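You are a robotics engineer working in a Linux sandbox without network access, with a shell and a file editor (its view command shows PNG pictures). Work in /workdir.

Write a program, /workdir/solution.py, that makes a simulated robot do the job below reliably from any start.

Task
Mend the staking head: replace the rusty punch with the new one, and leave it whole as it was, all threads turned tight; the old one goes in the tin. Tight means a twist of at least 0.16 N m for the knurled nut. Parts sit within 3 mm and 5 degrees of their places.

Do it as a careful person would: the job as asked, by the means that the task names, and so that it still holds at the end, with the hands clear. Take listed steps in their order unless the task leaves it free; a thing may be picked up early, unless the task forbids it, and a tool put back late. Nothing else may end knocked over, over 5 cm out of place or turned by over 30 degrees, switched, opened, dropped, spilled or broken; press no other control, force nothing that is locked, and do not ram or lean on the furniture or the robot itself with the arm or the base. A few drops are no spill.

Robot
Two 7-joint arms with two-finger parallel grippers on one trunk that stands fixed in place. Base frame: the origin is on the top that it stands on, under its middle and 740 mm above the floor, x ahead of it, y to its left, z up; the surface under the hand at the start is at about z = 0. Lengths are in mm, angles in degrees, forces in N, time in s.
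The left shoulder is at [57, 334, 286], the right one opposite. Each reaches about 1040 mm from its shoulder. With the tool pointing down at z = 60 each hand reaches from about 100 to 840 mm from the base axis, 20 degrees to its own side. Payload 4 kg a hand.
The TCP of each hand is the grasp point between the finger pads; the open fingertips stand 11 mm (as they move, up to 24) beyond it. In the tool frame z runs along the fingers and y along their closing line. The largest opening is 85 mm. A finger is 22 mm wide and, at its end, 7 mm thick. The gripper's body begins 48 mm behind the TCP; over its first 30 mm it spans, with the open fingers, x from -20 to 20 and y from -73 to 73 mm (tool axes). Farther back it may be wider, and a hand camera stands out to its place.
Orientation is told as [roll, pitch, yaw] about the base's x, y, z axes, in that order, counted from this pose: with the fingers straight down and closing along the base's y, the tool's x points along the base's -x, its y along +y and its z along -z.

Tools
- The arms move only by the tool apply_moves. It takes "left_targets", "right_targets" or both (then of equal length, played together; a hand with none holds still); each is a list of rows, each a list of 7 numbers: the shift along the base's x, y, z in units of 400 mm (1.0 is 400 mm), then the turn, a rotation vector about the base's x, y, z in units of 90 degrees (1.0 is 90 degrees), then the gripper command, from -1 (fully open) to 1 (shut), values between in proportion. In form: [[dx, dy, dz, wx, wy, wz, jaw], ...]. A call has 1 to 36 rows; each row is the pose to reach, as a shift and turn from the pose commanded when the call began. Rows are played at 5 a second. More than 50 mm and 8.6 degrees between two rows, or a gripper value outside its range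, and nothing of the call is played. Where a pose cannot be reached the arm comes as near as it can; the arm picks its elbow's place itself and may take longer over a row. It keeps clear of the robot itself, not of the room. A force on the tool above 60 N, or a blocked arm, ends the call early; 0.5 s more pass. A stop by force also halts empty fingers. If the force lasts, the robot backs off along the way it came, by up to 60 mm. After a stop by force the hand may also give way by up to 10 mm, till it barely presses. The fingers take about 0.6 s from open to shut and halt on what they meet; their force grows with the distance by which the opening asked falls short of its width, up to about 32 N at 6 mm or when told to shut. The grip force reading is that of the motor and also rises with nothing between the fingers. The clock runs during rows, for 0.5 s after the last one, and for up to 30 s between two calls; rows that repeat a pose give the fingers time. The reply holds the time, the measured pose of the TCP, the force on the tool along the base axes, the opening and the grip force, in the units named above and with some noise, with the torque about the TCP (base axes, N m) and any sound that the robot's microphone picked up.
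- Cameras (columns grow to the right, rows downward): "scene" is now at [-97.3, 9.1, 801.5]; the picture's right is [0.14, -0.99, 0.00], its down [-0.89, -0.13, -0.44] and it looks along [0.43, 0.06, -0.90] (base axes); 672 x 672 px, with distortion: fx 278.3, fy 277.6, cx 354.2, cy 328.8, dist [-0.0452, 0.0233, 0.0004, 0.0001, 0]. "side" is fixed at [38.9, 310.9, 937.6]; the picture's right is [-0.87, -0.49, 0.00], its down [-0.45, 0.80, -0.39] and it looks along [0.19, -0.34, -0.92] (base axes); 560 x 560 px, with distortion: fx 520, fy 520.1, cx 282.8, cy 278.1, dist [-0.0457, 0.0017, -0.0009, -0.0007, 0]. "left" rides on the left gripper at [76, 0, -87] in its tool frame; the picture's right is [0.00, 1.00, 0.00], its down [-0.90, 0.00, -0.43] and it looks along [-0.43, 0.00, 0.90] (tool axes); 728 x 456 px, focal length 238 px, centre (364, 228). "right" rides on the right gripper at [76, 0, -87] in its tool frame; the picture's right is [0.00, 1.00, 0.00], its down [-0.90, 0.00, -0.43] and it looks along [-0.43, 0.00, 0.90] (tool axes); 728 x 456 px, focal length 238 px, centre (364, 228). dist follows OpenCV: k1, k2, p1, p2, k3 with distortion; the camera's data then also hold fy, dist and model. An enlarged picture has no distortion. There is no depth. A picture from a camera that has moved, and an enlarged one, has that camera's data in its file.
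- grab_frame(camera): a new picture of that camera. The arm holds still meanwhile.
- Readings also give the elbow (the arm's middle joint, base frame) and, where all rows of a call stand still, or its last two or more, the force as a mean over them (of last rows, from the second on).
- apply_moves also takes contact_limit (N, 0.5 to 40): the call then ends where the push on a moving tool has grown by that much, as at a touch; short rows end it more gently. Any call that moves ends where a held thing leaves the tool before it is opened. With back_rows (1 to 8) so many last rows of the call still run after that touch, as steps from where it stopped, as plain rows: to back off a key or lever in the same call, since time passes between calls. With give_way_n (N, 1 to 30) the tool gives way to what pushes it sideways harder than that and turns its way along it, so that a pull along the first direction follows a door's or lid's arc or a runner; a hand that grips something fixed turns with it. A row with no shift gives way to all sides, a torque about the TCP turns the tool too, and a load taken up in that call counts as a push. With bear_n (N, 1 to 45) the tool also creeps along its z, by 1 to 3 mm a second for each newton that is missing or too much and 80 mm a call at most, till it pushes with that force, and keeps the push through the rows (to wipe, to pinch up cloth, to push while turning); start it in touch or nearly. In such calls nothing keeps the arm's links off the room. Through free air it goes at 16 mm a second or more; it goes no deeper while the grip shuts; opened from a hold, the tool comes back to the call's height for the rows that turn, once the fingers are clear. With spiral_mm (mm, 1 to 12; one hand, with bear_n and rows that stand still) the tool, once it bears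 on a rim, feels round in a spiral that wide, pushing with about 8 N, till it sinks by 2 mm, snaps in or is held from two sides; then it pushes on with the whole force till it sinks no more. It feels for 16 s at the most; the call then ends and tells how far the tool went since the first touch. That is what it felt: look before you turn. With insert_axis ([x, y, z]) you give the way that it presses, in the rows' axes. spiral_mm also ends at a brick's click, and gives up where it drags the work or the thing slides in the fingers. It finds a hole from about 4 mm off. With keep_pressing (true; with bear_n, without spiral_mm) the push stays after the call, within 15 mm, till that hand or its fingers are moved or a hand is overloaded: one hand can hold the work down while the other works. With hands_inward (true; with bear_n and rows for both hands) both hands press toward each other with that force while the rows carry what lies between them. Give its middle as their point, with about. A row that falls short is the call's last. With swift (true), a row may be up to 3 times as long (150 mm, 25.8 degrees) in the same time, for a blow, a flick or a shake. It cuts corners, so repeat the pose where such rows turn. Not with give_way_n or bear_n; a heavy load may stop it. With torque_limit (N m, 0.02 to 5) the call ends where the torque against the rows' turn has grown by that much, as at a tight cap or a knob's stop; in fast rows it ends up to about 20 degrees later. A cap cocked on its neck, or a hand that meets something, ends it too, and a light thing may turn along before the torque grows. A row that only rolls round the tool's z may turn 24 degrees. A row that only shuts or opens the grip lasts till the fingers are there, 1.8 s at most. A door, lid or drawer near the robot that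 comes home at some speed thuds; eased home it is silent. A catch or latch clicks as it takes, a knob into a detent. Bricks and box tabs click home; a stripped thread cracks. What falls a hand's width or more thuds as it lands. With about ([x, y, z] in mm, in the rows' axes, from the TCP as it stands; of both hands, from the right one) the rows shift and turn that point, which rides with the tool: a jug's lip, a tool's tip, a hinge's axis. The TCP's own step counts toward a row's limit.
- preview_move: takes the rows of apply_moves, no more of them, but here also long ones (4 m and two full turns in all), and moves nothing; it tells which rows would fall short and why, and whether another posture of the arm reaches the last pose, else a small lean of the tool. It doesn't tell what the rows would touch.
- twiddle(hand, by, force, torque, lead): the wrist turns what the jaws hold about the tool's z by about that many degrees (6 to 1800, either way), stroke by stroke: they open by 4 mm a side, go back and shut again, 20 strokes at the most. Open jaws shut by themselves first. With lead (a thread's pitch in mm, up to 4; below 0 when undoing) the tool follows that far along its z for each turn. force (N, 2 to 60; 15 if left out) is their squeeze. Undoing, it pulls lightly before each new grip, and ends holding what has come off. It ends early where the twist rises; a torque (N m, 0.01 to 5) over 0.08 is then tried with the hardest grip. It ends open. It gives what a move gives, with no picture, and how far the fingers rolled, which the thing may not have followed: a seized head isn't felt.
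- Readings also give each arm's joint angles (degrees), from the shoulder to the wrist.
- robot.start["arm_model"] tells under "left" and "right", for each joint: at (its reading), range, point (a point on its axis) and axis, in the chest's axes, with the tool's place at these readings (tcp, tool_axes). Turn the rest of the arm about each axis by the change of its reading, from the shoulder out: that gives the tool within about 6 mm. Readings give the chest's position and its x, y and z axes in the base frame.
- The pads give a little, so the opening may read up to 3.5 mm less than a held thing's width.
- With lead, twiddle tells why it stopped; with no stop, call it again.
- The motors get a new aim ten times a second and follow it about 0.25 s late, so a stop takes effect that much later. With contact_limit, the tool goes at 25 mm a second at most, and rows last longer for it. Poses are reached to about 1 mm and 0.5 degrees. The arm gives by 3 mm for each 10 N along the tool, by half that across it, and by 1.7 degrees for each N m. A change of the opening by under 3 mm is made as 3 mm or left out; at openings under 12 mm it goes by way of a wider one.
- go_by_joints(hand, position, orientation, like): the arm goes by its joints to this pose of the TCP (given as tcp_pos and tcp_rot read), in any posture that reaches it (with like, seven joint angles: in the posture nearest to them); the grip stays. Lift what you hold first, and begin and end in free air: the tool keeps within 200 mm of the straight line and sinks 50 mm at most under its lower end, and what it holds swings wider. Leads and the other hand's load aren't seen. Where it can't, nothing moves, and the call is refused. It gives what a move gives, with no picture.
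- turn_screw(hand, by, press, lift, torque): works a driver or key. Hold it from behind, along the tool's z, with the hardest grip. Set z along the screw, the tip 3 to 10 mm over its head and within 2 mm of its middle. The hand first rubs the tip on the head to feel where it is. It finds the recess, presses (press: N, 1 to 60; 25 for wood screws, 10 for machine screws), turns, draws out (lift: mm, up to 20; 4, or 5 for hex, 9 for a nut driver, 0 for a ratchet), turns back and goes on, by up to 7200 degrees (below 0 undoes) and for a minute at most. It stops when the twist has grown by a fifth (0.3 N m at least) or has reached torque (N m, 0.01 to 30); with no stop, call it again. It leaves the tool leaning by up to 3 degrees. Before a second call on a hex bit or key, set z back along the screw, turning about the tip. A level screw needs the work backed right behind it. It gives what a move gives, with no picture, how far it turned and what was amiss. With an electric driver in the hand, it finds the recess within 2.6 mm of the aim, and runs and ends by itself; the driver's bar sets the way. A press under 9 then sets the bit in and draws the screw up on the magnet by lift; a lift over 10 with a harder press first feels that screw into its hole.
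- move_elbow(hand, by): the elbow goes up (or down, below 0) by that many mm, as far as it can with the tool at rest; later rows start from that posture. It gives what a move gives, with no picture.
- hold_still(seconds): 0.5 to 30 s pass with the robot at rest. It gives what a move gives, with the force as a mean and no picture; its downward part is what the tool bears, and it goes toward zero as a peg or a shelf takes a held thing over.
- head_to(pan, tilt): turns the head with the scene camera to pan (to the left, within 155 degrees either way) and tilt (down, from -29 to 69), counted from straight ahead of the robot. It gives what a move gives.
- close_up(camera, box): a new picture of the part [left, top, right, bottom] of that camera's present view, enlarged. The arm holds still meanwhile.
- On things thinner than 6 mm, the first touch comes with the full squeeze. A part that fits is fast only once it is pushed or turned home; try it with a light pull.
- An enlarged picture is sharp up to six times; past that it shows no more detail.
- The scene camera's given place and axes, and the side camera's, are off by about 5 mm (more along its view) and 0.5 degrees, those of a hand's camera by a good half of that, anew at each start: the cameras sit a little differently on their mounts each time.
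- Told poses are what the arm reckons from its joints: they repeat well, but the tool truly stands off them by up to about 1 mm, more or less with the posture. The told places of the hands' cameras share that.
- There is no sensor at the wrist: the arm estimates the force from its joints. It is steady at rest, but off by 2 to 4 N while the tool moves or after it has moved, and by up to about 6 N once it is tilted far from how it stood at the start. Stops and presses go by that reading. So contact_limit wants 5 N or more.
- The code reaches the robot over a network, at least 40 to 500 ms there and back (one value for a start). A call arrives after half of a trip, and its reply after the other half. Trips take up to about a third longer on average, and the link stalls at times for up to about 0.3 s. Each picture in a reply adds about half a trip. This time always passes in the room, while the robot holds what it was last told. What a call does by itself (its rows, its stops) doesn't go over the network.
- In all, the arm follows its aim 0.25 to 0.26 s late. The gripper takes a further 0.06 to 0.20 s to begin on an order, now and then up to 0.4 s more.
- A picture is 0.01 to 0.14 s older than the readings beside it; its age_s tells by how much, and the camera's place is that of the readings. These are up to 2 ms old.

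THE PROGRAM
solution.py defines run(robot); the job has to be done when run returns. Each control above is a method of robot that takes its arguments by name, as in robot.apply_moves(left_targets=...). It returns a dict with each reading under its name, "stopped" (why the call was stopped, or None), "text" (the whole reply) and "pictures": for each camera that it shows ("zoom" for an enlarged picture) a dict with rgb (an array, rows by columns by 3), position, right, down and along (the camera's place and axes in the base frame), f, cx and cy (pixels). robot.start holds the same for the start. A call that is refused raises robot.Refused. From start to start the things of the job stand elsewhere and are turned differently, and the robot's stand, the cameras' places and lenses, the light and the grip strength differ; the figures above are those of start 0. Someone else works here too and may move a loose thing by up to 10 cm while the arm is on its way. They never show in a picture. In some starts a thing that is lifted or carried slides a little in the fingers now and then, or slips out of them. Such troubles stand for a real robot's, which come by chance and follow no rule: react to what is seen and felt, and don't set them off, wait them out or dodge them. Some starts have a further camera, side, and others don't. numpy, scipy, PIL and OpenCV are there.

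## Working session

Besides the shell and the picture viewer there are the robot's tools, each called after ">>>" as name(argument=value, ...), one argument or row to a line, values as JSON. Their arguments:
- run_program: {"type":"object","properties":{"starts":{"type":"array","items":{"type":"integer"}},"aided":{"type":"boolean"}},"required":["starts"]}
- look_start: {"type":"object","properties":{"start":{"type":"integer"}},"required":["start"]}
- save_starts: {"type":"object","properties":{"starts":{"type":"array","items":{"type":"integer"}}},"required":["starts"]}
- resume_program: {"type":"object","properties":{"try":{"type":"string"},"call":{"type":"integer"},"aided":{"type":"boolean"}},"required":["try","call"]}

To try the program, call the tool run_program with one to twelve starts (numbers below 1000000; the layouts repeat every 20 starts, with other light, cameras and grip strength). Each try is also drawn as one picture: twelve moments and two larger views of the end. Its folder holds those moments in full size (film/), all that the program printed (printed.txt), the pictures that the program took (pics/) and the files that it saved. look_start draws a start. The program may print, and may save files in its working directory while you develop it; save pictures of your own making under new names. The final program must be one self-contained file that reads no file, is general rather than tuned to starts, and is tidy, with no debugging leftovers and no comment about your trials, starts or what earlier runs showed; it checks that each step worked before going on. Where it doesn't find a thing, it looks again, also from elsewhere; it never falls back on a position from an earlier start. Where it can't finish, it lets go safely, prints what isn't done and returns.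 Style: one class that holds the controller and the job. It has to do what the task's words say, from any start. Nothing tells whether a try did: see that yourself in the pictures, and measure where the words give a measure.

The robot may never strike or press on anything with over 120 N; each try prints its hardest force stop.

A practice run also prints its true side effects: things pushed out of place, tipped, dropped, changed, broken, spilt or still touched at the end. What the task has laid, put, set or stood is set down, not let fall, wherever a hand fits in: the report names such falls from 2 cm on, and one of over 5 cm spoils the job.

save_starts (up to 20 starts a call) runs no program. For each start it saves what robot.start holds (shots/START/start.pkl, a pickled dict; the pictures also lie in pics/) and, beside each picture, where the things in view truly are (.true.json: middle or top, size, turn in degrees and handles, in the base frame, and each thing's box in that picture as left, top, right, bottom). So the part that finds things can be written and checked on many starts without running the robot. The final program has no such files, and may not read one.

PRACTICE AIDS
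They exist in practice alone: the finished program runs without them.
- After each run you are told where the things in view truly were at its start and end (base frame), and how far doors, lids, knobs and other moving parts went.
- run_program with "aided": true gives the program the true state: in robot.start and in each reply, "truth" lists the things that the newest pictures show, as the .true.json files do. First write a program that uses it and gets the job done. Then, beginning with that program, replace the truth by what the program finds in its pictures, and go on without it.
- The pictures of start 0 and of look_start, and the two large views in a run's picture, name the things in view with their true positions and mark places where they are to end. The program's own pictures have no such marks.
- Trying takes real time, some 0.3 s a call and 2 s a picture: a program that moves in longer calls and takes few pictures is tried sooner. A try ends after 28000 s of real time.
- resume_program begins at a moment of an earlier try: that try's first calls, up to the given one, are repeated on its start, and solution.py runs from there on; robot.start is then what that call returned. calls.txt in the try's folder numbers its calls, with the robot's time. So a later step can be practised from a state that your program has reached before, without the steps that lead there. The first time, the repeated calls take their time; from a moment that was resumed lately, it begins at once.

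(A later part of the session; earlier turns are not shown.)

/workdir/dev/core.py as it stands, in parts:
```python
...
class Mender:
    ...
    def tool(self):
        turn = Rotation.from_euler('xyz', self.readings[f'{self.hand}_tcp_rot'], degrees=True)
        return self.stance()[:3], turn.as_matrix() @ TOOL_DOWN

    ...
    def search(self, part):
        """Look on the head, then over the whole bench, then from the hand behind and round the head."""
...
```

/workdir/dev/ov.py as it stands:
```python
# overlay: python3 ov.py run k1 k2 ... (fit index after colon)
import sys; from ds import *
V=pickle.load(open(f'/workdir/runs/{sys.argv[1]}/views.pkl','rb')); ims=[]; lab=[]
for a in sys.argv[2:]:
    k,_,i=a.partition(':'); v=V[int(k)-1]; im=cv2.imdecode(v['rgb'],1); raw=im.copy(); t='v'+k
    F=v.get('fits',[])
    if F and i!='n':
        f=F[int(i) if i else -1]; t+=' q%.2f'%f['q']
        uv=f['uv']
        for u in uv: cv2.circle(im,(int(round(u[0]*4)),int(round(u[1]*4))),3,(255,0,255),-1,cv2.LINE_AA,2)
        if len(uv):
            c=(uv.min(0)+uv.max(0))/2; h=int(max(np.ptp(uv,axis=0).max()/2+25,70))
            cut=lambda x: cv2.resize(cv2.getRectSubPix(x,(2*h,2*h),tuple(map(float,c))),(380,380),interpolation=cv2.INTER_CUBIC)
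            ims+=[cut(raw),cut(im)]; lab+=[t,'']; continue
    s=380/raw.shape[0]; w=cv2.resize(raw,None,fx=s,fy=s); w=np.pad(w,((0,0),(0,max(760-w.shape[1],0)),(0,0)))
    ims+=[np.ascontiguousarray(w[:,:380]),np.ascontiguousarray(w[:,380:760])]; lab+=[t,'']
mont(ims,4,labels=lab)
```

>>> run_program(
  starts=[0,1,2,11],
  aided=true,
)

```text
start 0: the program ran to its end; ended at 706 s after 327 calls; force stops 0; side effects: none; picture: runs/018_start0/film.png
truly, at the start (base frame, mm): staking head middle [277.0, 8.0, 52.0], turned -124.0 degrees; new punch middle [216.0, -196.0, 30.0], turned -114.0 degrees; guard cap middle [277.0, 8.0, 108.0], turned -124.0 degrees; tin top [183.0, 233.0, 4.0], turned -87.0 degrees; staking head leaflet middle [540.0, 4.0, 133.0], turned -91.0 degrees; blue air hose middle [493.0, 390.0, 4.0]; tin middle [183.0, 233.0, 13.0], turned -87.0 degrees; blue hose plug middle [471.0, 502.0, 7.0], turned 180.0 degrees; punch block middle [209.0, -193.0, 8.0], turned -114.0 degrees; blue hose plug middle [515.0, 502.0, 7.0], turned -180.0 degrees; blue hose plug middle [557.0, 502.0, 7.0], turned -180.0 degrees
truly, at the end (base frame, mm): staking head middle [277.0, 8.0, 52.0], turned -124.0 degrees; new punch middle [276.0, 8.0, 118.0], turned -101.0 degrees; guard cap middle [277.0, 8.0, 108.0], turned -108.0 degrees; rusty punch middle [184.0, 234.0, 28.0], turned -164.0 degrees; tin top [183.0, 233.0, 4.0], turned -87.0 degrees; black hose plug middle [471.0, -457.0, 7.0], turned 0.0 degrees; blue hose plug middle [471.0, 502.0, 7.0], turned 180.0 degrees; black hose plug middle [515.0, -457.0, 7.0], turned 0.0 degrees; blue hose plug middle [515.0, 502.0, 7.0], turned -180.0 degrees; blue air hose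 middle [493.0, 390.0, 4.0]; black air hose middle [493.0, -345.0, 4.0]; black hose plug middle [557.0, -457.0, 7.0], turned 0.0 degrees; blue hose plug middle [557.0, 502.0, 7.0], turned -180.0 degrees
Trying to fit the knurled nut: the knurled nut left the fingers.
search knurled nut 186
Trying to fit the knurled nut: the knurled nut left the fingers.
search knurled nut 230
The staking head is mended.

start 1: the program ran to its end; ended at 543 s after 224 calls; force stops 0; side effects: none; picture: runs/018_start1/film.png
truly, at the start (base frame, mm): staking head middle [227.0, 15.0, 52.0], turned -43.0 degrees; new punch middle [205.0, -161.0, 30.0], turned -80.0 degrees; guard cap middle [227.0, 15.0, 108.0], turned -43.0 degrees; tin top [231.0, 238.0, 4.0], turned -106.0 degrees; blue air hose middle [493.0, 390.0, 4.0]; staking head leaflet middle [540.0, 43.0, 133.0], turned -84.0 degrees; blue hose plug middle [471.0, 502.0, 7.0], turned 180.0 degrees; blue hose plug middle [515.0, 502.0, 7.0], turned -180.0 degrees; punch block middle [197.0, -162.0, 8.0], turned -80.0 degrees; blue hose plug middle [557.0, 502.0, 7.0], turned -180.0 degrees; tin middle [231.0, 238.0, 13.0], turned -106.0 degrees; black air hose middle [493.0, -345.0, 4.0]
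truly, at the end (base frame, mm): staking head middle [227.0, 15.0, 52.0], turned -43.0 degrees; new punch middle [228.0, 15.0, 118.0], turned -65.0 degrees; guard cap middle [227.0, 15.0, 108.0], turned -38.0 degrees; rusty punch middle [231.0, 240.0, 28.0], turned -103.0 degrees; tin top [231.0, 238.0, 4.0], turned -106.0 degrees; black hose plug middle [471.0, -457.0, 7.0], turned 0.0 degrees; blue hose plug middle [471.0, 502.0, 7.0], turned 180.0 degrees; black hose plug middle [515.0, -457.0, 7.0], turned 0.0 degrees; blue hose plug middle [515.0, 502.0, 7.0], turned -180.0 degrees; blue air hose middle [493.0, 390.0, 4.0]; black air hose middle [493.0, -345.0, 4.0]; black hose plug middle [557.0, -457.0, 7.0], turned 0.0 degrees; blue hose plug middle [557.0, 502.0, 7.0], turned -180.0 degrees
The staking head is mended.

start 2: the program ran to its end; ended at 554 s after 227 calls; force stops 0; side effects: none; picture: runs/018_start2/film.png
truly, at the start (base frame, mm): staking head middle [213.0, 82.0, 52.0], turned 7.0 degrees; new punch middle [84.0, 229.0, 30.0], turned 78.0 degrees; guard cap middle [213.0, 82.0, 108.0], turned 7.0 degrees; tin top [104.0, -111.0, 4.0], turned 81.0 degrees; tin middle [104.0, -111.0, 13.0], turned 81.0 degrees
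truly, at the end (base frame, mm): staking head middle [214.0, 81.0, 52.0], turned 7.0 degrees; new punch middle [213.0, 81.0, 118.0], turned 54.0 degrees; knurled nut middle [214.0, 81.0, 115.0], turned -19.0 degrees; guard cap middle [214.0, 81.0, 108.0], turned -2.0 degrees; rusty punch middle [106.0, -107.0, 28.0], turned 48.0 degrees; tin top [104.0, -111.0, 4.0], turned 81.0 degrees
The staking head is mended.

start 11: the program ran to its end; ended at 547 s after 228 calls; force stops 0; side effects: none; picture: runs/018_start11/film.png
truly, at the start (base frame, mm): staking head middle [181.0, 89.0, 52.0], turned 20.0 degrees; new punch middle [109.0, 234.0, 30.0], turned 92.0 degrees; guard cap middle [181.0, 89.0, 108.0], turned 20.0 degrees; tin top [68.0, -139.0, 4.0], turned 87.0 degrees; punch block middle [117.0, 235.0, 8.0], turned 92.0 degrees; tin middle [68.0, -139.0, 13.0], turned 87.0 degrees
truly, at the end (base frame, mm): staking head middle [181.0, 89.0, 52.0], turned 20.0 degrees; new punch middle [181.0, 89.0, 118.0], turned 73.0 degrees; guard cap middle [181.0, 89.0, 108.0], turned 25.0 degrees; rusty punch middle [70.0, -137.0, 28.0], turned 60.0 degrees; tin top [68.0, -139.0, 4.0], turned 87.0 degrees
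The staking head is mended.
```

```bash
cd /workdir; cat > dev/lg.sh <<'EOF'
# lg.sh run from to
awk -v a=$2 -v b=$3 '$1>=a && $1<=b' /workdir/runs/$1/dev.log | cut -c1-230 | sed 's/apply_moves/mv/; s/stopped in row/row/; s/(left hand): the force on the tool.*/TOUCH/; s/(right hand): the force on the tool.*/TOUCH/; s/contact_limit/cl/; s/, /,/g; s/ J7 [-0-9.]*//; s/-0.0,/0,/g; s/0.0,/0,/g'
EOF
sh dev/lg.sh 018_start0 170 300
```

```text
170 t344 l   fit v34 ['holder','punch'] n 1 reach 6 at [276.8,7.3,0.9] axis [0,0,1.0] moved [0,-0.2,0.9] q 0.73 0.3s
170 t344 l   fit v34 ['collar'] n 9 reach 0.5 at [277.0,7.0,119.0] axis [0,1.0] moved [0.1,-0.4,0.1] q 0.87 0.2s
170 t344 l ===== fit the knurled nut
172 t348 l mv [180,90.9,188.2,90.1,-0.3] w 70.0 F [1.0,-0.7,0.7]   
173 t349 l mv [179.0,89.3,112.3,89.7,0.0] w 49.9 F [-0.3,1.0,1.0]   
174 t349 l   fit v35 ['nut'] n 1 reach 22 at [179.4,88.2,1.6] axis [0,0,1.0] moved [-0.4,-1.6,-0.5] q 0.87 0.2s
175 t351 l mv [180.4,88.3,112.5,90.2,0.0] w 49.9 F [-0.7,0.9,0.6]   
176 t356 l mv [179.4,88.1,26.7,90.2,0.0] w 49.9 F [1.1,0.6,2.6] {'cl': 8}  
177 t356 l   fit v36 ['nut'] n 1 reach 4 at [179.2,88.6,1.0] axis [0,0,1.0] moved [-0.2,0.4,-0.6] q 0.89 0.2s
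178 t358 l mv [179.6,87.7,26.9,90.2,0.0] w 29.2 F [0.7,0.5,2.3]   
179 t359 l mv [179.1,87.8,42.0,90.3,0.1] w 29.2 F [-0.4,0,-1.2] {'cl': 25}  
182 t364 l hold_still [217.6,63.5,190.4,103.6,0.0] w 0.0 F [-1.0,1.1,-0.1] {'seconds': 2}  
182 t364 l mv RAISED the knurled nut left the fingers
183 t366 l mv [217.6,63.5,190.4,103.6,0.0] w 31.9 F [-1.0,1.0,-0.1]   
185 t370 l mv [380.2,470.5,380.2,-156.2,-0.1] w 31.9 F [-0.3,-0.8,0.6]   
186 t370 l SEARCH knurled nut
189 t376 l mv [276.7,5.9,203.3,119.9,0.0] w 31.9 F [0.4,1.0,0.0]   
190 t378 l mv [276.2,7.6,204.5,119.9,0.0] w 70.0 F [0.5,-0.2,0.1]   
191 t378 l   fit v39 ['holder','punch','collar'] n 1 reach 8 at [276.9,7.5,0.4] axis [0,0,1.0] moved [0.1,0.2,0.4] q 0.77 0.3s
191 t378 l   fit v39 ['nut'] n 9 reach 0.5 at [276.6,7.2,109.4] axis [0,1.0] moved [-0.3,-0.3,12.0] q 0.13 0.2s
191 t378 l sightings v38 knurled nut [[390,228.0,0.0],[408.0,252.0,0.0],[420,224.0,0.0],[360,228.0,0.0]] {'name': 'knurled nut','centre': [393.0,231.0,15.0],'size': [30,30,36.0],'yaw': -152.0,'tilt': 9
193 t382 l mv [390.5,228.7,204.9,150,25.0] w 70.0 F [-0.7,-0.5,0.2]   
194 t383 l mv [389.4,227.7,204.6,149.9,25.0] w 70.0 F [-0.2,0.4,-0.1]   
195 t383 l   fit v40 ['nut'] n 1 reach 23.0 at [396.2,227.0,-0.2] axis [0,1.0] moved [6.2,-1.0,-0.2] q 0.35 0.2s
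195 t383 l   fit v40 ['nut'] n 36 reach 23.0 at [401.7,215.2,16.2] axis [-0.47,0.88,0.03] moved [29.7,-12.8,1.2] q 0.76 0.9s
195 t383 l   fit v40 ['nut'] n 1 reach 23.0 at [396.2,226.5,35.9] axis [0,0,-1.0] moved [6.2,-1.5,-0.1] q 0.38 0.1s
195 t383 l found [401.7 215.2  16.2] [-0.47  0.88  0.03] {'name': 'knurled nut','centre': [393.0,231.0,15.0],'size': [30,30,36.0],'yaw': -152.0,'tilt': 90,'foot_top_z': [-3.0,33.0]}
197 t388 l mv [389.6,238.9,189.8,118.0,60.0] w 70.0 F [-0.8,0.4,0.1]   
198 t390 l mv [388.7,238.9,101.7,118.5,60.1] w 49.9 F [-1.7,0.7,0.0]   
199 t390 l   fit v41 ['nut'] n 1 reach 22 at [401.1,215.7,16.8] axis [-0.47,0.88,-0.02] moved [-0.6,0.5,0.6] q 0.70 0.2s
200 t391 l mv [388.5,239.8,101.9,118.0,59.9] w 49.9 F [-0.8,-0.1,0.0]   
201 t396 l mv [388.9,239.6,24.0,117.8,60.2] w 49.9 F [-0.6,2.3,0.3] {'cl': 8}  
202 t396 l   fit v42 ['nut'] n 1 reach 4 at [400.9,215.8,16.0] axis [-0.47,0.88,-0.02] moved [-0.2,0.1,-0.8] q 0.62 0.2s
203 t398 l mv [388.7,239.6,24.2,117.8,60.1] w 30.0 F [-1.0,2.2,0.1]   
204 t399 l mv [389.3,239.4,39.6,118.1,59.9] w 30.0 F [-0.3,-0.2,-2.3] {'cl': 25}  
205 t399 l preview hort: row 2,3,4 (row 2: joint 4 at its end (1 is at the shoulder); short by 113.0 mm and 28.0 degrees; another posture of the arm reaches the last pose)
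207 t406 l mv [146.9,-83.0,191.4,159.8,-30.6] w 29.5 F [-0.4,0.7,-2.0]   
208 t408 l mv [148.6,-82.7,50.6,160.1,-30.7] w 29.5 F [0.3,1.6,0.4]   
209 t408 l   fit v43 ['nut'] n 1 reach 0.3 at [139.3,-79.3,24.3] axis [0,0,1.0] moved [-0.7,0.2,0.3] q 0.59 0.2s
209 t408 l   fit v43 ['nut'] n 13 reach 12 at [138.1,-78.7,24.0] axis [0,0,1.0] moved [-1.9,0.7,-0.0] q 0.64 0.4s
209 t408 l hold knurled nut [ 5.6  0.1 27.2] pitch -30.8  [138.0,-79.0,42.0]
210 t410 l mv [148.3,-82.5,47.0,160.1,-30.7] w 29.5 F [1.0,1.3,0.9]   
211 t413 l mv [148.9,-83.4,27.6,159.6,-30.8] w 29.5 F [0.4,-0.4,2.6] {'cl': 6} row 14 TOUCH
212 t415 l mv [149.0,-83.4,27.6,159.6,-30.8] w 49.9 F [0.5,-0.7,2.3]   
213 t416 l mv [148.8,-83.9,110.8,159.7,-31.0] w 49.9 F [0.4,0.6,-0.2]   
214 t416 l   fit v44 ['nut'] n 1 reach 8 at [140,-80.4,0.9] axis [0,0,1.0] moved [-0.3,-0.1,0.9] q 0.67 0.2s
216 t420 l mv [140.2,-80.5,188.6,104.8,0.0] w 49.9 F [-0.5,1.4,-0.5]   
217 t422 l mv [139.5,-79.9,111.2,105.4,0.1] w 49.9 F [0.5,2.4,0.8]   
218 t422 l   fit v45 ['nut'] n 1 reach 22 at [139.3,-81.1,2.5] axis [0,0,1.0] moved [-0.7,-0.7,1.6] q 0.75 0.2s
219 t423 l mv [139.8,-81.5,111.1,104.9,0.0] w 49.9 F [0.2,2.2,0.1]   
220 t428 l mv [138.9,-81.3,27.4,104.9,0.1] w 49.9 F [-0.2,1.0,1.1] {'cl': 8}  
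221 t428 l   fit v46 ['nut'] n 1 reach 4 at [138.9,-80.8,1.7] axis [0.01,-0.02,1.0] moved [-0.4,0.3,-0.8] q 0.65 0.2s
222 t430 l mv [138.9,-81.3,27.5,104.9,0.1] w 30.0 F [0,1.0,0.9]   
223 t431 l mv [139.0,-80.7,42.4,104.9,0.0] w 30.0 F [0.2,1.1,-2.7] {'cl': 25}  
226 t436 l hold_still [144.6,-76.0,190.7,105.7,0.0] w 0.0 F [-0.6,0.1,1.1] {'seconds': 2}  
226 t436 l mv RAISED the knurled nut left the fingers
227 t437 l mv [144.6,-76.0,190.7,105.7,0.0] w 31.9 F [-0.6,0.2,1.1]   
229 t442 l mv [380.4,470.5,379.9,-156.5,0.1] w 31.9 F [-1.1,-0.6,0.5]   
230 t442 l SEARCH knurled nut
233 t448 l mv [276.2,6.7,203.6,120,-0.4] w 31.9 F [-0.5,0.2,1.6]   
234 t450 l mv [277.6,8.0,204.9,120.1,0.2] w 70.0 F [-1.1,0,0.3]   
235 t450 l   fit v49 ['holder','punch','collar'] n 1 reach 8 at [276.7,7.4,0.2] axis [0,0,1.0] moved [-0.2,0,0.2] q 0.77 0.3s
235 t450 l   fit v49 ['nut'] n 9 reach 0.5 at [276.0,6.9,109.1] axis [0,1.0] moved [-0.6,-0.5,11.9] q 0.14 0.2s
235 t450 l sightings v48 knurled nut [[136.0,-80,0.0],[160,-98.0,0.0],[211.0,-196.0,16.0],[246.0,2.0,66.0]] {'name': 'knurled nut','centre': [138.0,-80,18.0],'size': [30,30,36.0],'yaw': -11.0,'tilt': 1
237 t453 l mv [135.4,-80.3,203.7,90.2,0.2] w 70.0 F [0.3,2.3,0.4]   
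238 t454 l mv [136.5,-80.5,203.6,89.8,0.2] w 70.0 F [0,1.8,0.3]   
239 t454 l   fit v50 ['nut'] n 1 reach 23.0 at [137.8,-81.5,2.6] axis [0,0,1.0] moved [1.8,-1.5,2.6] q 0.72 0.2s
239 t454 l   fit v50 ['nut'] n 36 reach 23.0 at [118.3,-67.8,14.9] axis [0.94,-0.33,-0.03] moved [0.3,12.2,-0.1] q 0.36 1.0s
239 t454 l   fit v50 ['nut'] n 1 reach 23.0 at [137.7,-81.6,37.6] axis [0,0,-1.0] moved [1.7,-1.6,1.6] q 0.87 0.1s
239 t454 l found [137.7 -81.6  37.6] [ 0.  0. -1.] {'name': 'knurled nut','centre': [138.0,-80,18.0],'size': [30,30,36.0],'yaw': -11.0,'tilt': 180,'foot_top_z': [0,36.0]}
241 t458 l mv [138.5,-85.3,190.1,105.2,-30.0] w 70.0 F [0,1.5,1.1]   
242 t459 l mv [138.3,-84.6,111.6,104.9,-30.3] w 49.9 F [1.0,1.7,1.8]   
243 t459 l   fit v51 ['nut'] n 1 reach 22 at [137.8,-81.5,36.6] axis [0,0.02,-1.0] moved [0.1,0.1,-1.0] q 0.86 0.2s
244 t461 l mv [139.5,-85.8,112.1,104.8,-29.7] w 49.9 F [1.1,1.0,2.0]   
245 t466 l mv [138.7,-84.7,26.5,104.9,-30.2] w 49.9 F [0.7,0.8,1.5] {'cl': 8}  
246 t466 l   fit v52 ['nut'] n 1 reach 4 at [137.7,-81.5,36.5] axis [0,0,-1.0] moved [-0.1,0,-0.1] q 0.61 0.2s
247 t468 l mv [138.6,-84.9,26.9,104.9,-30.1] w 29.2 F [0.4,0.8,1.3]   
248 t470 l mv [138.9,-84.9,42.2,104.9,-30.1] w 29.2 F [0.4,0.1,-2.0] {'cl': 25}  
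250 t475 l mv [331.8,-122.2,190.5,80.3,59.8] w 29.2 F [-0.2,1.5,-1.0]   
251 t477 l mv [331.3,-121.6,44.4,80.2,59.9] w 29.2 F [-1.0,0.7,-0.3]   
252 t477 l   fit v53 ['nut'] n 1 reach 0.3 at [332.0,-112.5,40.2] axis [-0.17,-0.99,0.0] moved [-0.1,-0.4,-0.5] q 0.64 0.2s
252 t477 l   fit v53 ['nut'] n 13 reach 12 at [331.8,-113.9,37.5] axis [-0.17,-0.98,0.05] moved [-0.2,-1.7,-3.3] q 0.69 0.4s
252 t477 l hold knurled nut [-8.1 -0.  -6.4] pitch 59.7  [329.0,-130,39.0]
253 t479 l mv [331.2,-121.7,39.6,79.8,59.8] w 29.2 F [-1.2,0,0.0]   
254 t482 l mv [331.1,-121.9,21.3,80.1,59.5] w 29.2 F [-1.0,0.4,1.6] {'cl': 6} row 14 TOUCH
255 t484 l mv [331.0,-121.9,21.3,80.1,59.5] w 49.6 F [-1.2,0.3,0.8]   
256 t485 l mv [330.4,-121.8,100.2,80.1,59.4] w 49.6 F [-0.3,1.6,-1.2]   
257 t485 l   fit v54 ['nut'] n 1 reach 8 at [332.6,-113.0,15.4] axis [-0.17,-0.99,0.01] moved [-0.1,-0.6,0.4] q 0.75 0.2s
259 t490 l mv [329.3,-135.5,190.2,80.4,-29.7] w 49.6 F [1.3,0.5,1.3]   
260 t491 l mv [329.6,-135.3,104.3,80.4,-30.3] w 49.6 F [1.1,1.2,-0.3]   
261 t491 l   fit v55 ['nut'] n 1 reach 22 at [332.5,-114.1,14.9] axis [-0.17,-0.99,0.01] moved [-0.2,-1.2,-0.5] q 0.89 0.2s
262 t493 l mv [328.0,-136.5,105.5,80.4,-30.2] w 49.6 F [1.3,0.8,-0.5]   
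263 t498 l mv [328.9,-135.5,26.8,80.4,-29.8] w 49.6 F [0.8,0.1,1.4] {'cl': 8}  
264 t498 l   fit v56 ['nut'] n 1 reach 4 at [332.1,-113.9,14.8] axis [-0.17,-0.99,-0.0] moved [-0.4,0.2,-0.1] q 0.75 0.2s
265 t500 l mv [329.0,-135.7,27.1,80,-29.7] w 28.8 F [1.0,-0.5,0.5]   
266 t501 l mv [328.6,-136.1,41.9,80,-29.7] w 28.8 F [0.4,-0.2,-3.0] {'cl': 25}  
268 t506 l mv [351.4,-161.6,192.4,140.4,60.2] w 28.8 F [-1.0,1.0,-1.6]   
269 t508 l mv [350.9,-162.3,45.3,140,60.1] w 28.8 F [-1.7,0.6,1.1]   
270 t508 l   fit v57 ['nut'] n 1 reach 0.3 at [360.1,-170.1,23.4] axis [0,0,1.0] moved [-0.1,0,-0.0] q 0.76 0.2s
270 t508 l   fit v57 ['nut'] n 13 reach 12 at [360.1,-170.1,23.3] axis [0,1.0] moved [0,0,-0.1] q 0.76 0.3s
270 t508 l hold knurled nut [-13.    0.   21.2] pitch 60.2  [361.0,-170,40.0]
271 t510 l mv [351.0,-162.5,42.7,140,60.1] w 28.8 F [-1.8,0.5,1.5]   
272 t513 l mv [350.4,-163.0,23.1,139.8,60.7] w 28.8 F [-0.5,-0.5,1.8] {'cl': 6} row 15 TOUCH
273 t515 l mv [350.3,-163.0,23.0,139.8,60.7] w 50.4 F [-0.4,-0.9,1.5]   
274 t516 l mv [349.5,-163.0,106.2,139.7,60.6] w 50.4 F [-0.3,1.3,-1.1]   
275 t516 l   fit v58 ['nut'] n 1 reach 8 at [359.6,-171.4,1.4] axis [0,0,1.0] moved [0,-0.7,1.4] q 0.85 0.2s
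277 t522 l mv [360.9,-171.5,188.7,30.3,-0.1] w 50.4 F [0.7,1.6,0.7]   
278 t524 l mv [358.3,-171.0,110.4,29.9,-0.2] w 50.4 F [0.2,0.7,1.5]   
279 t524 l   fit v59 ['nut'] n 1 reach 22 at [359.2,-171.7,1.7] axis [0,0,1.0] moved [-0.4,-0.3,0.3] q 0.83 0.2s
280 t525 l mv [360,-171.3,112.4,29.9,0.2] w 50.4 F [0.7,0.3,0.8]   
281 t530 l mv [359.4,-172.4,26.7,29.9,0.1] w 50.4 F [0.1,1.3,0.8] {'cl': 8}  
282 t530 l   fit v60 ['nut'] n 1 reach 4 at [359.6,-171.7,1.0] axis [0,1.0] moved [0.4,0.1,-0.7] q 0.88 0.2s
283 t532 l mv [359.6,-172.5,27.1,29.9,0.1] w 29.5 F [0.4,1.0,1.1]   
284 t534 l mv [358.6,-171.6,41.4,29.9,-0.2] w 29.5 F [0.7,1.2,-2.0] {'cl': 25}  
286 t539 l mv [262.0,34.9,191.7,120.2,0.5] w 29.5 F [0.9,-0.5,-0.6]   
287 t540 l mv [260,34.2,189.4,120.1,0.0] w 29.5 F [0.2,0.8,0.0]   
288 t540 l   fit v61 ['nut'] n 1 reach 0.3 at [259.6,34.8,163.0] axis [0,1.0] moved [-0.1,0.1,-0.1] q 0.91 0.2s
288 t540 l   fit v61 ['nut'] n 13 reach 12 at [259.6,34.8,163.0] axis [0,0,1.0] moved [-0.1,0.1,-0.1] q 0.90 0.4s
288 t540 l hold knurled nut [-0.6  0.  25.8] pitch 0.2  [260,35.0,181.0]
289 t540 l   fit v62 ['holder','punch','collar'] n 1 reach 8 at [276.7,7.5,0.2] axis [0,0,1.0] moved [0.1,0.1,0.2] q 0.76 0.4s
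290 t543 l mv [277.5,7.4,173.3,120.1,0.0] w 29.5 F [-0.2,-0.1,-0.9]   
291 t543 l   fit v63 ['nut'] n 1 reach 0.3 at [277.1,7.9,147.2] axis [0,1.0] moved [0,0,-0.1] q 0.91 0.2s
291 t543 l   fit v63 ['nut'] n 13 reach 12 at [277.1,7.9,147.2] axis [0,1.0] moved [0,0,-0.1] q 0.91 0.4s
291 t543 l hold knurled nut [-0.6  0.  25.8] pitch 0.2  [277.0,8.0,165.0]
292 t550 l mv [277.2,7.1,128.6,119.6,0.4] w 29.5 F [1.2,1.4,0.8] {'cl': 7} row 27 TOUCH
293 t551 l mv [277.2,7.1,128.6,119.6,0.4] w 49.9 F [1.0,1.3,0.7]   
294 t552 l mv [276.0,7.2,127.5,119.6,0.0] w 49.9 F [1.1,1.9,0.8]   
295 t617 l twiddle [276.7,7.6,124.3,-100.4,-0.7] w 45.1 F [-0.2,1.1,1.6] {'by': 1800,'force': 20,'torque': 0.3,'lead': 1.5}  ['fingers rolled: 940.0']
296 t643 l twiddle [277.0,8.0,124.1,-11.9,-0.3] w 44.9 F [-0.4,0.5,0.1] {'by': 1800,'force': 20,'torque': 0.3,'lead': 1.5} the twist at the wrist rose to the torque asked for ['fingers rolled: 143.0']
297 t655 l twiddle [276.7,8.0,124.0,-15.3,-0.3] w 44.9 F [-1.0,0.5,0.1] {'by': 1800,'force': 20,'torque': 0.3,'lead': 1.5} the twist at the wrist rose to the torque asked for ['fingers rolled: 2.0']
298 t656 l mv [276.7,8.0,124.0,-15.3,-0.3] w 49.9 F [-1.0,0.5,0.1]   
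300 t662 l mv [276.6,7.5,204.1,119.9,0.0] w 49.9 F [0,1.2,0.8]   
```

View /workdir/runs/018_start0/film.png

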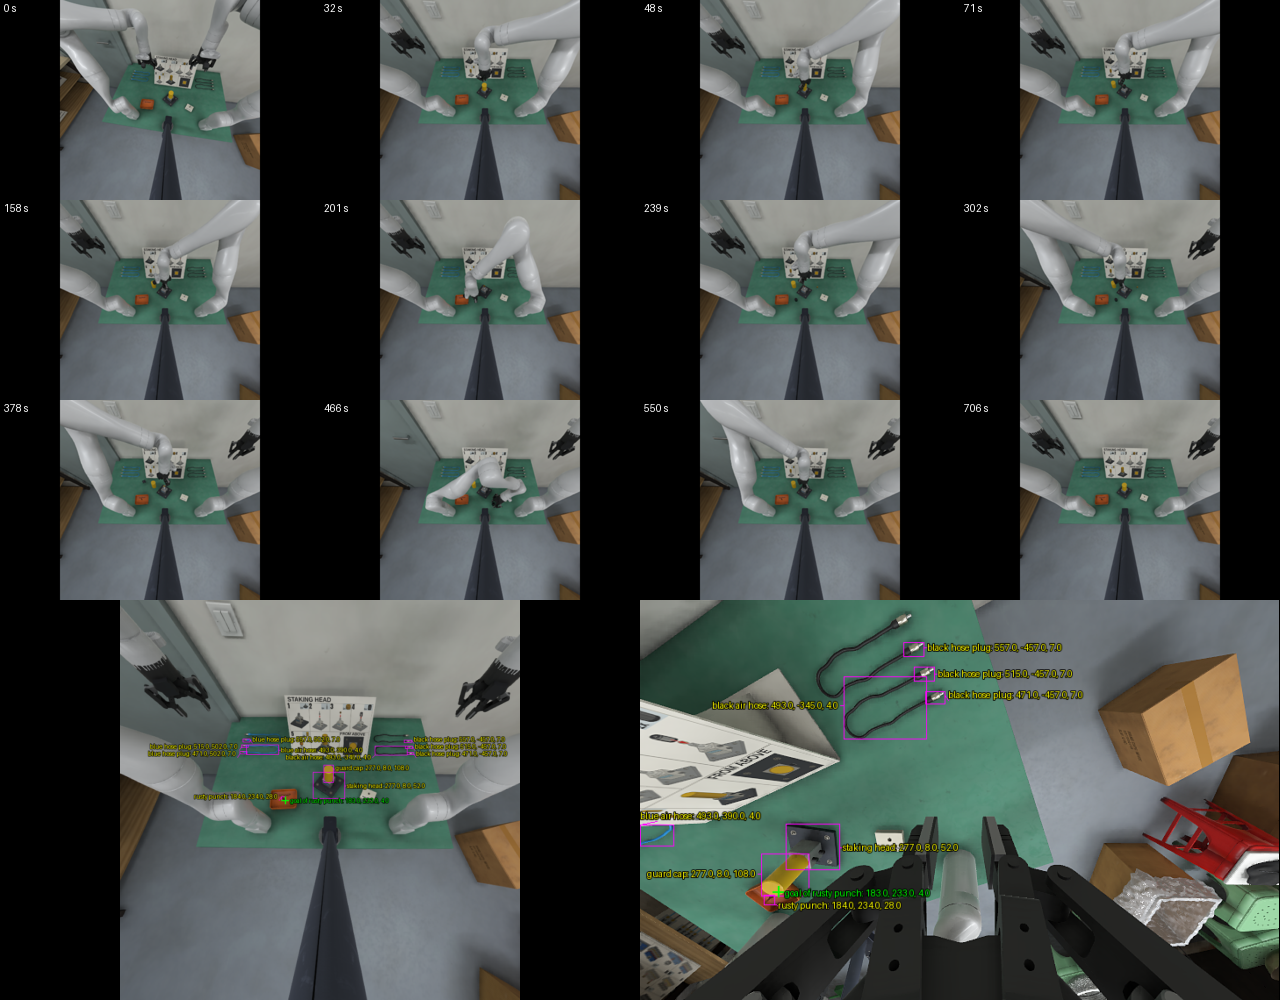

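```bash
cd /workdir/dev; python3 ov.py 018_start0 40:1 41 42 43:0 44 45 50:2 55
```

```text
(no output)
```

View /tmp/m.png

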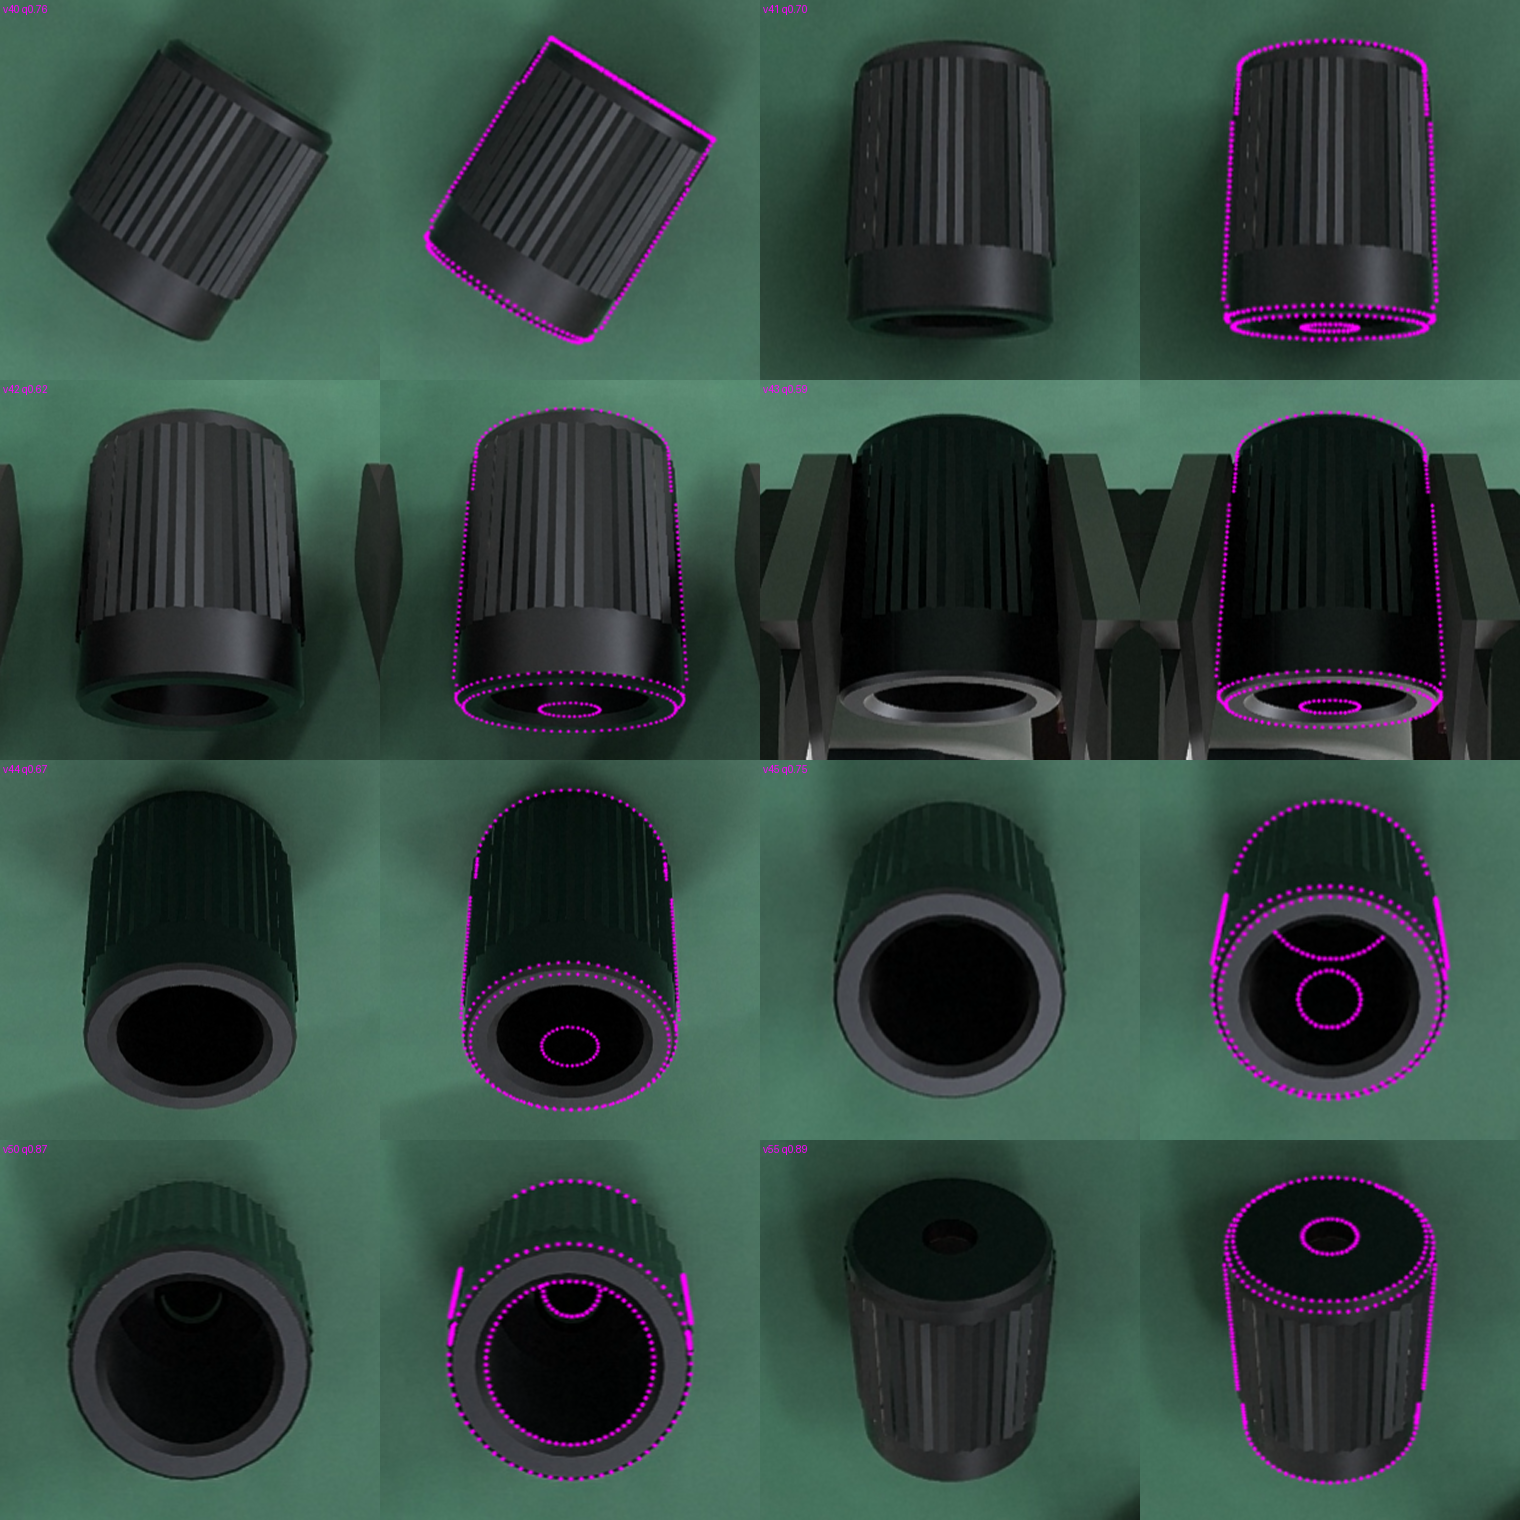

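```bash
cd /workdir; cat > dev/qs.py <<'EOF'
import sys,re,collections,numpy as np
Q=collections.defaultdict(list)
for run in sys.argv[1:]:
    L=open(f'/workdir/runs/{run}/dev.log').read().split('\n'); step=''
    for l in L:
        if '=====' in l: step=l.split('===== ')[1]
        m=re.search(r"fit v(\d+) (\[.*?\]) n (\d+) reach ([\d.]+) at (\[.*?\]).* q ([\d.]+)",l)
        if m:
            kind={'0.3':'kept','12':'slid'}.get(m[4],'onhead' if m[3] in('9','4') else 'loose' if 'holder' not in m[2] else 'axis')
            Q[(m[2].replace("'",''),kind,'new' if 'new punch' in step and m[2]=="['punch']" else '')].append((float(m[6]),run[:3]+'/'+run.split('start')[1]+'v'+m[1]))
        m=re.search(r"mount .* q ([\d.]+)",l)
        if m: Q[('mount','','')].append((float(m[1]),run))
for k in sorted(Q):
    v=sorted(Q[k]); print(k,len(v),'med %.2f'%np.median([a for a,_ in v]),v[:4])
EOF
python3 dev/qs.py 018_start{0,1,2,11}; grep -h "torque_limit\|twiddle" runs/018_start{1,2,11}/dev.log | cut -c1-250 | sed 's/F \[.*J7/J7/; s/{.*}//' ; grep -c preview runs/018*/dev.log; grep -h go_by runs/018*/dev.log | cut -c1-100
```

```text
('[cap]', 'kept', '') 12 med 0.84 [(0.8, '018/11v7'), (0.82, '018/0v7'), (0.83, '018/11v43'), (0.83, '018/1v43')]
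('[cap]', 'loose', '') 12 med 0.83 [(0.81, '018/11v41'), (0.81, '018/11v8'), (0.81, '018/2v41'), (0.82, '018/1v41')]
('[cap]', 'onhead', '') 12 med 0.88 [(0.85, '018/1v5'), (0.86, '018/2v5'), (0.87, '018/0v5'), (0.87, '018/11v5')]
('[cap]', 'slid', '') 12 med 0.84 [(0.8, '018/11v7'), (0.82, '018/0v7'), (0.83, '018/11v43'), (0.83, '018/1v43')]
('[collar]', 'kept', '') 12 med 0.73 [(0.7, '018/11v13'), (0.7, '018/1v13'), (0.71, '018/1v33'), (0.72, '018/11v31')]
('[collar]', 'loose', '') 12 med 0.89 [(0.81, '018/0v14'), (0.85, '018/1v14'), (0.86, '018/2v30'), (0.87, '018/0v29')]
('[collar]', 'onhead', '') 8 med 0.83 [(0.78, '018/0v12'), (0.79, '018/11v34'), (0.82, '018/11v12'), (0.83, '018/1v12')]
('[collar]', 'slid', '') 12 med 0.73 [(0.71, '018/1v33'), (0.72, '018/11v13'), (0.72, '018/11v33'), (0.72, '018/1v31')]
('[holder, punch, collar, nut]', 'axis', '') 4 med 0.72 [(0.71, '018/11v44'), (0.71, '018/1v44'), (0.74, '018/0v68'), (0.75, '018/2v44')]
('[holder, punch, collar]', 'axis', '') 14 med 0.74 [(0.66, '018/0v64'), (0.67, '018/1v40'), (0.67, '018/2v9'), (0.68, '018/0v9')]
('[holder, punch]', 'axis', '') 12 med 0.73 [(0.71, '018/11v32'), (0.72, '018/11v12'), (0.72, '018/11v34'), (0.73, '018/0v12')]
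('[holder]', 'axis', '') 12 med 0.79 [(0.74, '018/11v28'), (0.76, '018/2v18'), (0.76, '018/2v28'), (0.77, '018/11v18')]
('[nut]', 'kept', '') 15 med 0.88 [(0.59, '018/0v43'), (0.64, '018/0v53'), (0.76, '018/0v57'), (0.86, '018/2v39')]
('[nut]', 'loose', '') 31 med 0.84 [(0.35, '018/0v40'), (0.36, '018/0v50'), (0.38, '018/0v40'), (0.61, '018/0v52')]
('[nut]', 'onhead', '') 10 med 0.91 [(0.13, '018/0v39'), (0.14, '018/0v49'), (0.88, '018/11v40'), (0.9, '018/2v40')]
('[nut]', 'slid', '') 15 med 0.89 [(0.64, '018/0v43'), (0.69, '018/0v53'), (0.76, '018/0v57'), (0.86, '018/2v39')]
('[punch]', 'kept', '') 4 med 0.61 [(0.48, '018/2v20'), (0.58, '018/1v17'), (0.64, '018/11v20'), (0.75, '018/0v17')]
('[punch]', 'kept', 'new') 8 med 0.67 [(0.53, '018/2v25'), (0.56, '018/2v27'), (0.59, '018/11v25'), (0.64, '018/11v27')]
('[punch]', 'loose', '') 4 med 0.90 [(0.85, '018/2v21'), (0.87, '018/11v21'), (0.93, '018/1v18'), (0.94, '018/0v18')]
('[punch]', 'loose', 'new') 8 med 0.80 [(0.71, '018/11v24'), (0.73, '018/2v24'), (0.77, '018/11v23'), (0.79, '018/1v24')]
('[punch]', 'onhead', '') 4 med 0.73 [(0.7, '018/0v15'), (0.72, '018/2v18'), (0.74, '018/11v18'), (0.83, '018/1v15')]
('[punch]', 'onhead', 'new') 4 med 0.68 [(0.61, '018/0v28'), (0.62, '018/1v28'), (0.74, '018/11v28'), (0.74, '018/2v28')]
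('[punch]', 'slid', '') 4 med 0.67 [(0.5, '018/2v20'), (0.66, '018/11v20'), (0.67, '018/1v17'), (0.76, '018/0v17')]
('[punch]', 'slid', 'new') 8 med 0.67 [(0.57, '018/2v25'), (0.59, '018/11v25'), (0.6, '018/2v27'), (0.64, '018/11v27')]
('mount', '', '') 8 med 0.92 [(0.85, '018_start2'), (0.91, '018_start0'), (0.91, '018_start0'), (0.91, '018_start11')]
47 t140 r twiddle [227.8, 15.7, 128.6, 59.6, -0.7] w 45.2 J7 129.1   ['fingers rolled: -720.0']
52 t154 r apply_moves [227.5, 15.3, 129.2, -69.4, -0.2] w 29.6 J7 25.7   
57 t166 r apply_moves [227.5, 15.2, 129.4, -69.6, -0.1] w 29.9 J7 25.8   
62 t179 r apply_moves [227.7, 14.9, 129.8, -70.0, 0.3] w 29.1 J7 25.7   
67 t190 r apply_moves [227.8, 15.0, 129.4, -69.3, -0.1] w 29.6 J7 25.6   
190 t445 l twiddle [227.7, 14.4, 123.1, -110.2, 0.2] w 45.2 J7 171.1   ['fingers rolled: 950.0']
191 t472 l twiddle [227.1, 14.9, 122.4, -13.2, 0.3] w 45.2 J7 92.6  the twist at the wrist rose to the torque asked for ['fingers rolled: 119.0']
192 t484 l twiddle [227.2, 14.8, 122.4, -14.3, 0.3] w 44.5 J7 93.4  the twist at the wrist rose to the torque asked for ['fingers rolled: 1.0']
45 t138 r twiddle [213.5, 81.4, 128.4, 74.8, -0.5] w 44.9 J7 140.6   ['fingers rolled: -720.0']
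50 t153 r apply_moves [212.9, 82.4, 128.7, -54.5, 0.0] w 30.0 J7 33.8   
55 t166 r apply_moves [213.8, 81.3, 129.1, -54.6, -0.1] w 29.5 J7 33.9   
60 t179 r apply_moves [213.5, 81.4, 129.7, -54.9, 0.0] w 29.3 J7 33.5   
65 t192 r apply_moves [213.6, 81.8, 130.1, -54.7, 0.1] w 30.0 J7 33.7   
195 t460 r twiddle [213.8, 81.7, 126.2, 59.2, 0.2] w 44.9 J7 -171.8   ['fingers rolled: 900.0']
196 t487 r twiddle [213.9, 81.0, 125.8, 120.9, -0.1] w 45.1 J7 -120.2  the twist at the wrist rose to the torque asked for ['fingers rolled: 143.0']
197 t500 r twiddle [213.7, 81.8, 125.6, 112.1, -0.1] w 45.1 J7 -127.5  the twist at the wrist rose to the torque asked for ['fingers rolled: 1.0']
45 t137 r twiddle [181.0, 88.9, 127.1, 74.8, -0.5] w 44.3 J7 135.9   ['fingers rolled: -720.0']
50 t151 r apply_moves [181.1, 89.6, 129.0, -55.0, 0.0] w 29.5 J7 29.2   
55 t163 r apply_moves [180.9, 89.7, 128.8, -55.4, -0.1] w 29.2 J7 28.9   
60 t175 r apply_moves [180.9, 89.9, 128.4, -55.3, 0.1] w 29.5 J7 29.0   
65 t187 r apply_moves [181.4, 89.6, 129.6, -55.1, -0.2] w 29.5 J7 29.0   
196 t456 r twiddle [181.0, 88.9, 125.4, 60.3, 0.8] w 44.6 J7 -171.7   ['fingers rolled: 920.0']
197 t482 r twiddle [181.4, 89.0, 125.1, 140.0, -0.4] w 44.6 J7 -106.0  the twist at the wrist rose to the torque asked for ['fingers rolled: 143.0']
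198 t494 r twiddle [181.2, 89.2, 125.1, 140.4, -0.5] w 44.6 J7 -105.6  the twist at the wrist rose to the torque asked for ['fingers rolled: 0.0']
runs/018_start0/dev.log:5
runs/018_start1/dev.log:4
runs/018_start11/dev.log:7
runs/018_start2/dev.log:6
4 t9 l go_by_joints [380.1, 470.3, 379.9, -156.4, -0.1] w 85.2 F [1.2, -0.2, -0.9] J7 0.8 {'position
8 t18 r go_by_joints [380.0, -470.4, 380.1, 156.2, 0.0] w 85.2 F [-0.3, 0.5, 0.0] J7 1.7 {'position'
4 t9 l go_by_joints [380.2, 470.2, 379.9, -156.4, 0.0] w 85.3 F [-4.4, -2.2, 1.8] J7 3.5 {'position'
8 t18 r go_by_joints [380.2, -470.3, 380.3, 156.3, 0.0] w 85.3 F [0.7, 1.2, -1.1] J7 1.8 {'position'
6 t14 r go_by_joints [379.8, -469.7, 380.0, 156.5, 0.1] w 85.3 F [0.2, 0.1, 0.5] J7 1.9 {'position':
6 t15 r go_by_joints [379.5, -470.3, 379.8, 156.5, 0.1] w 85.2 F [0.3, 1.0, 0.6] J7 2.2 {'position':
```

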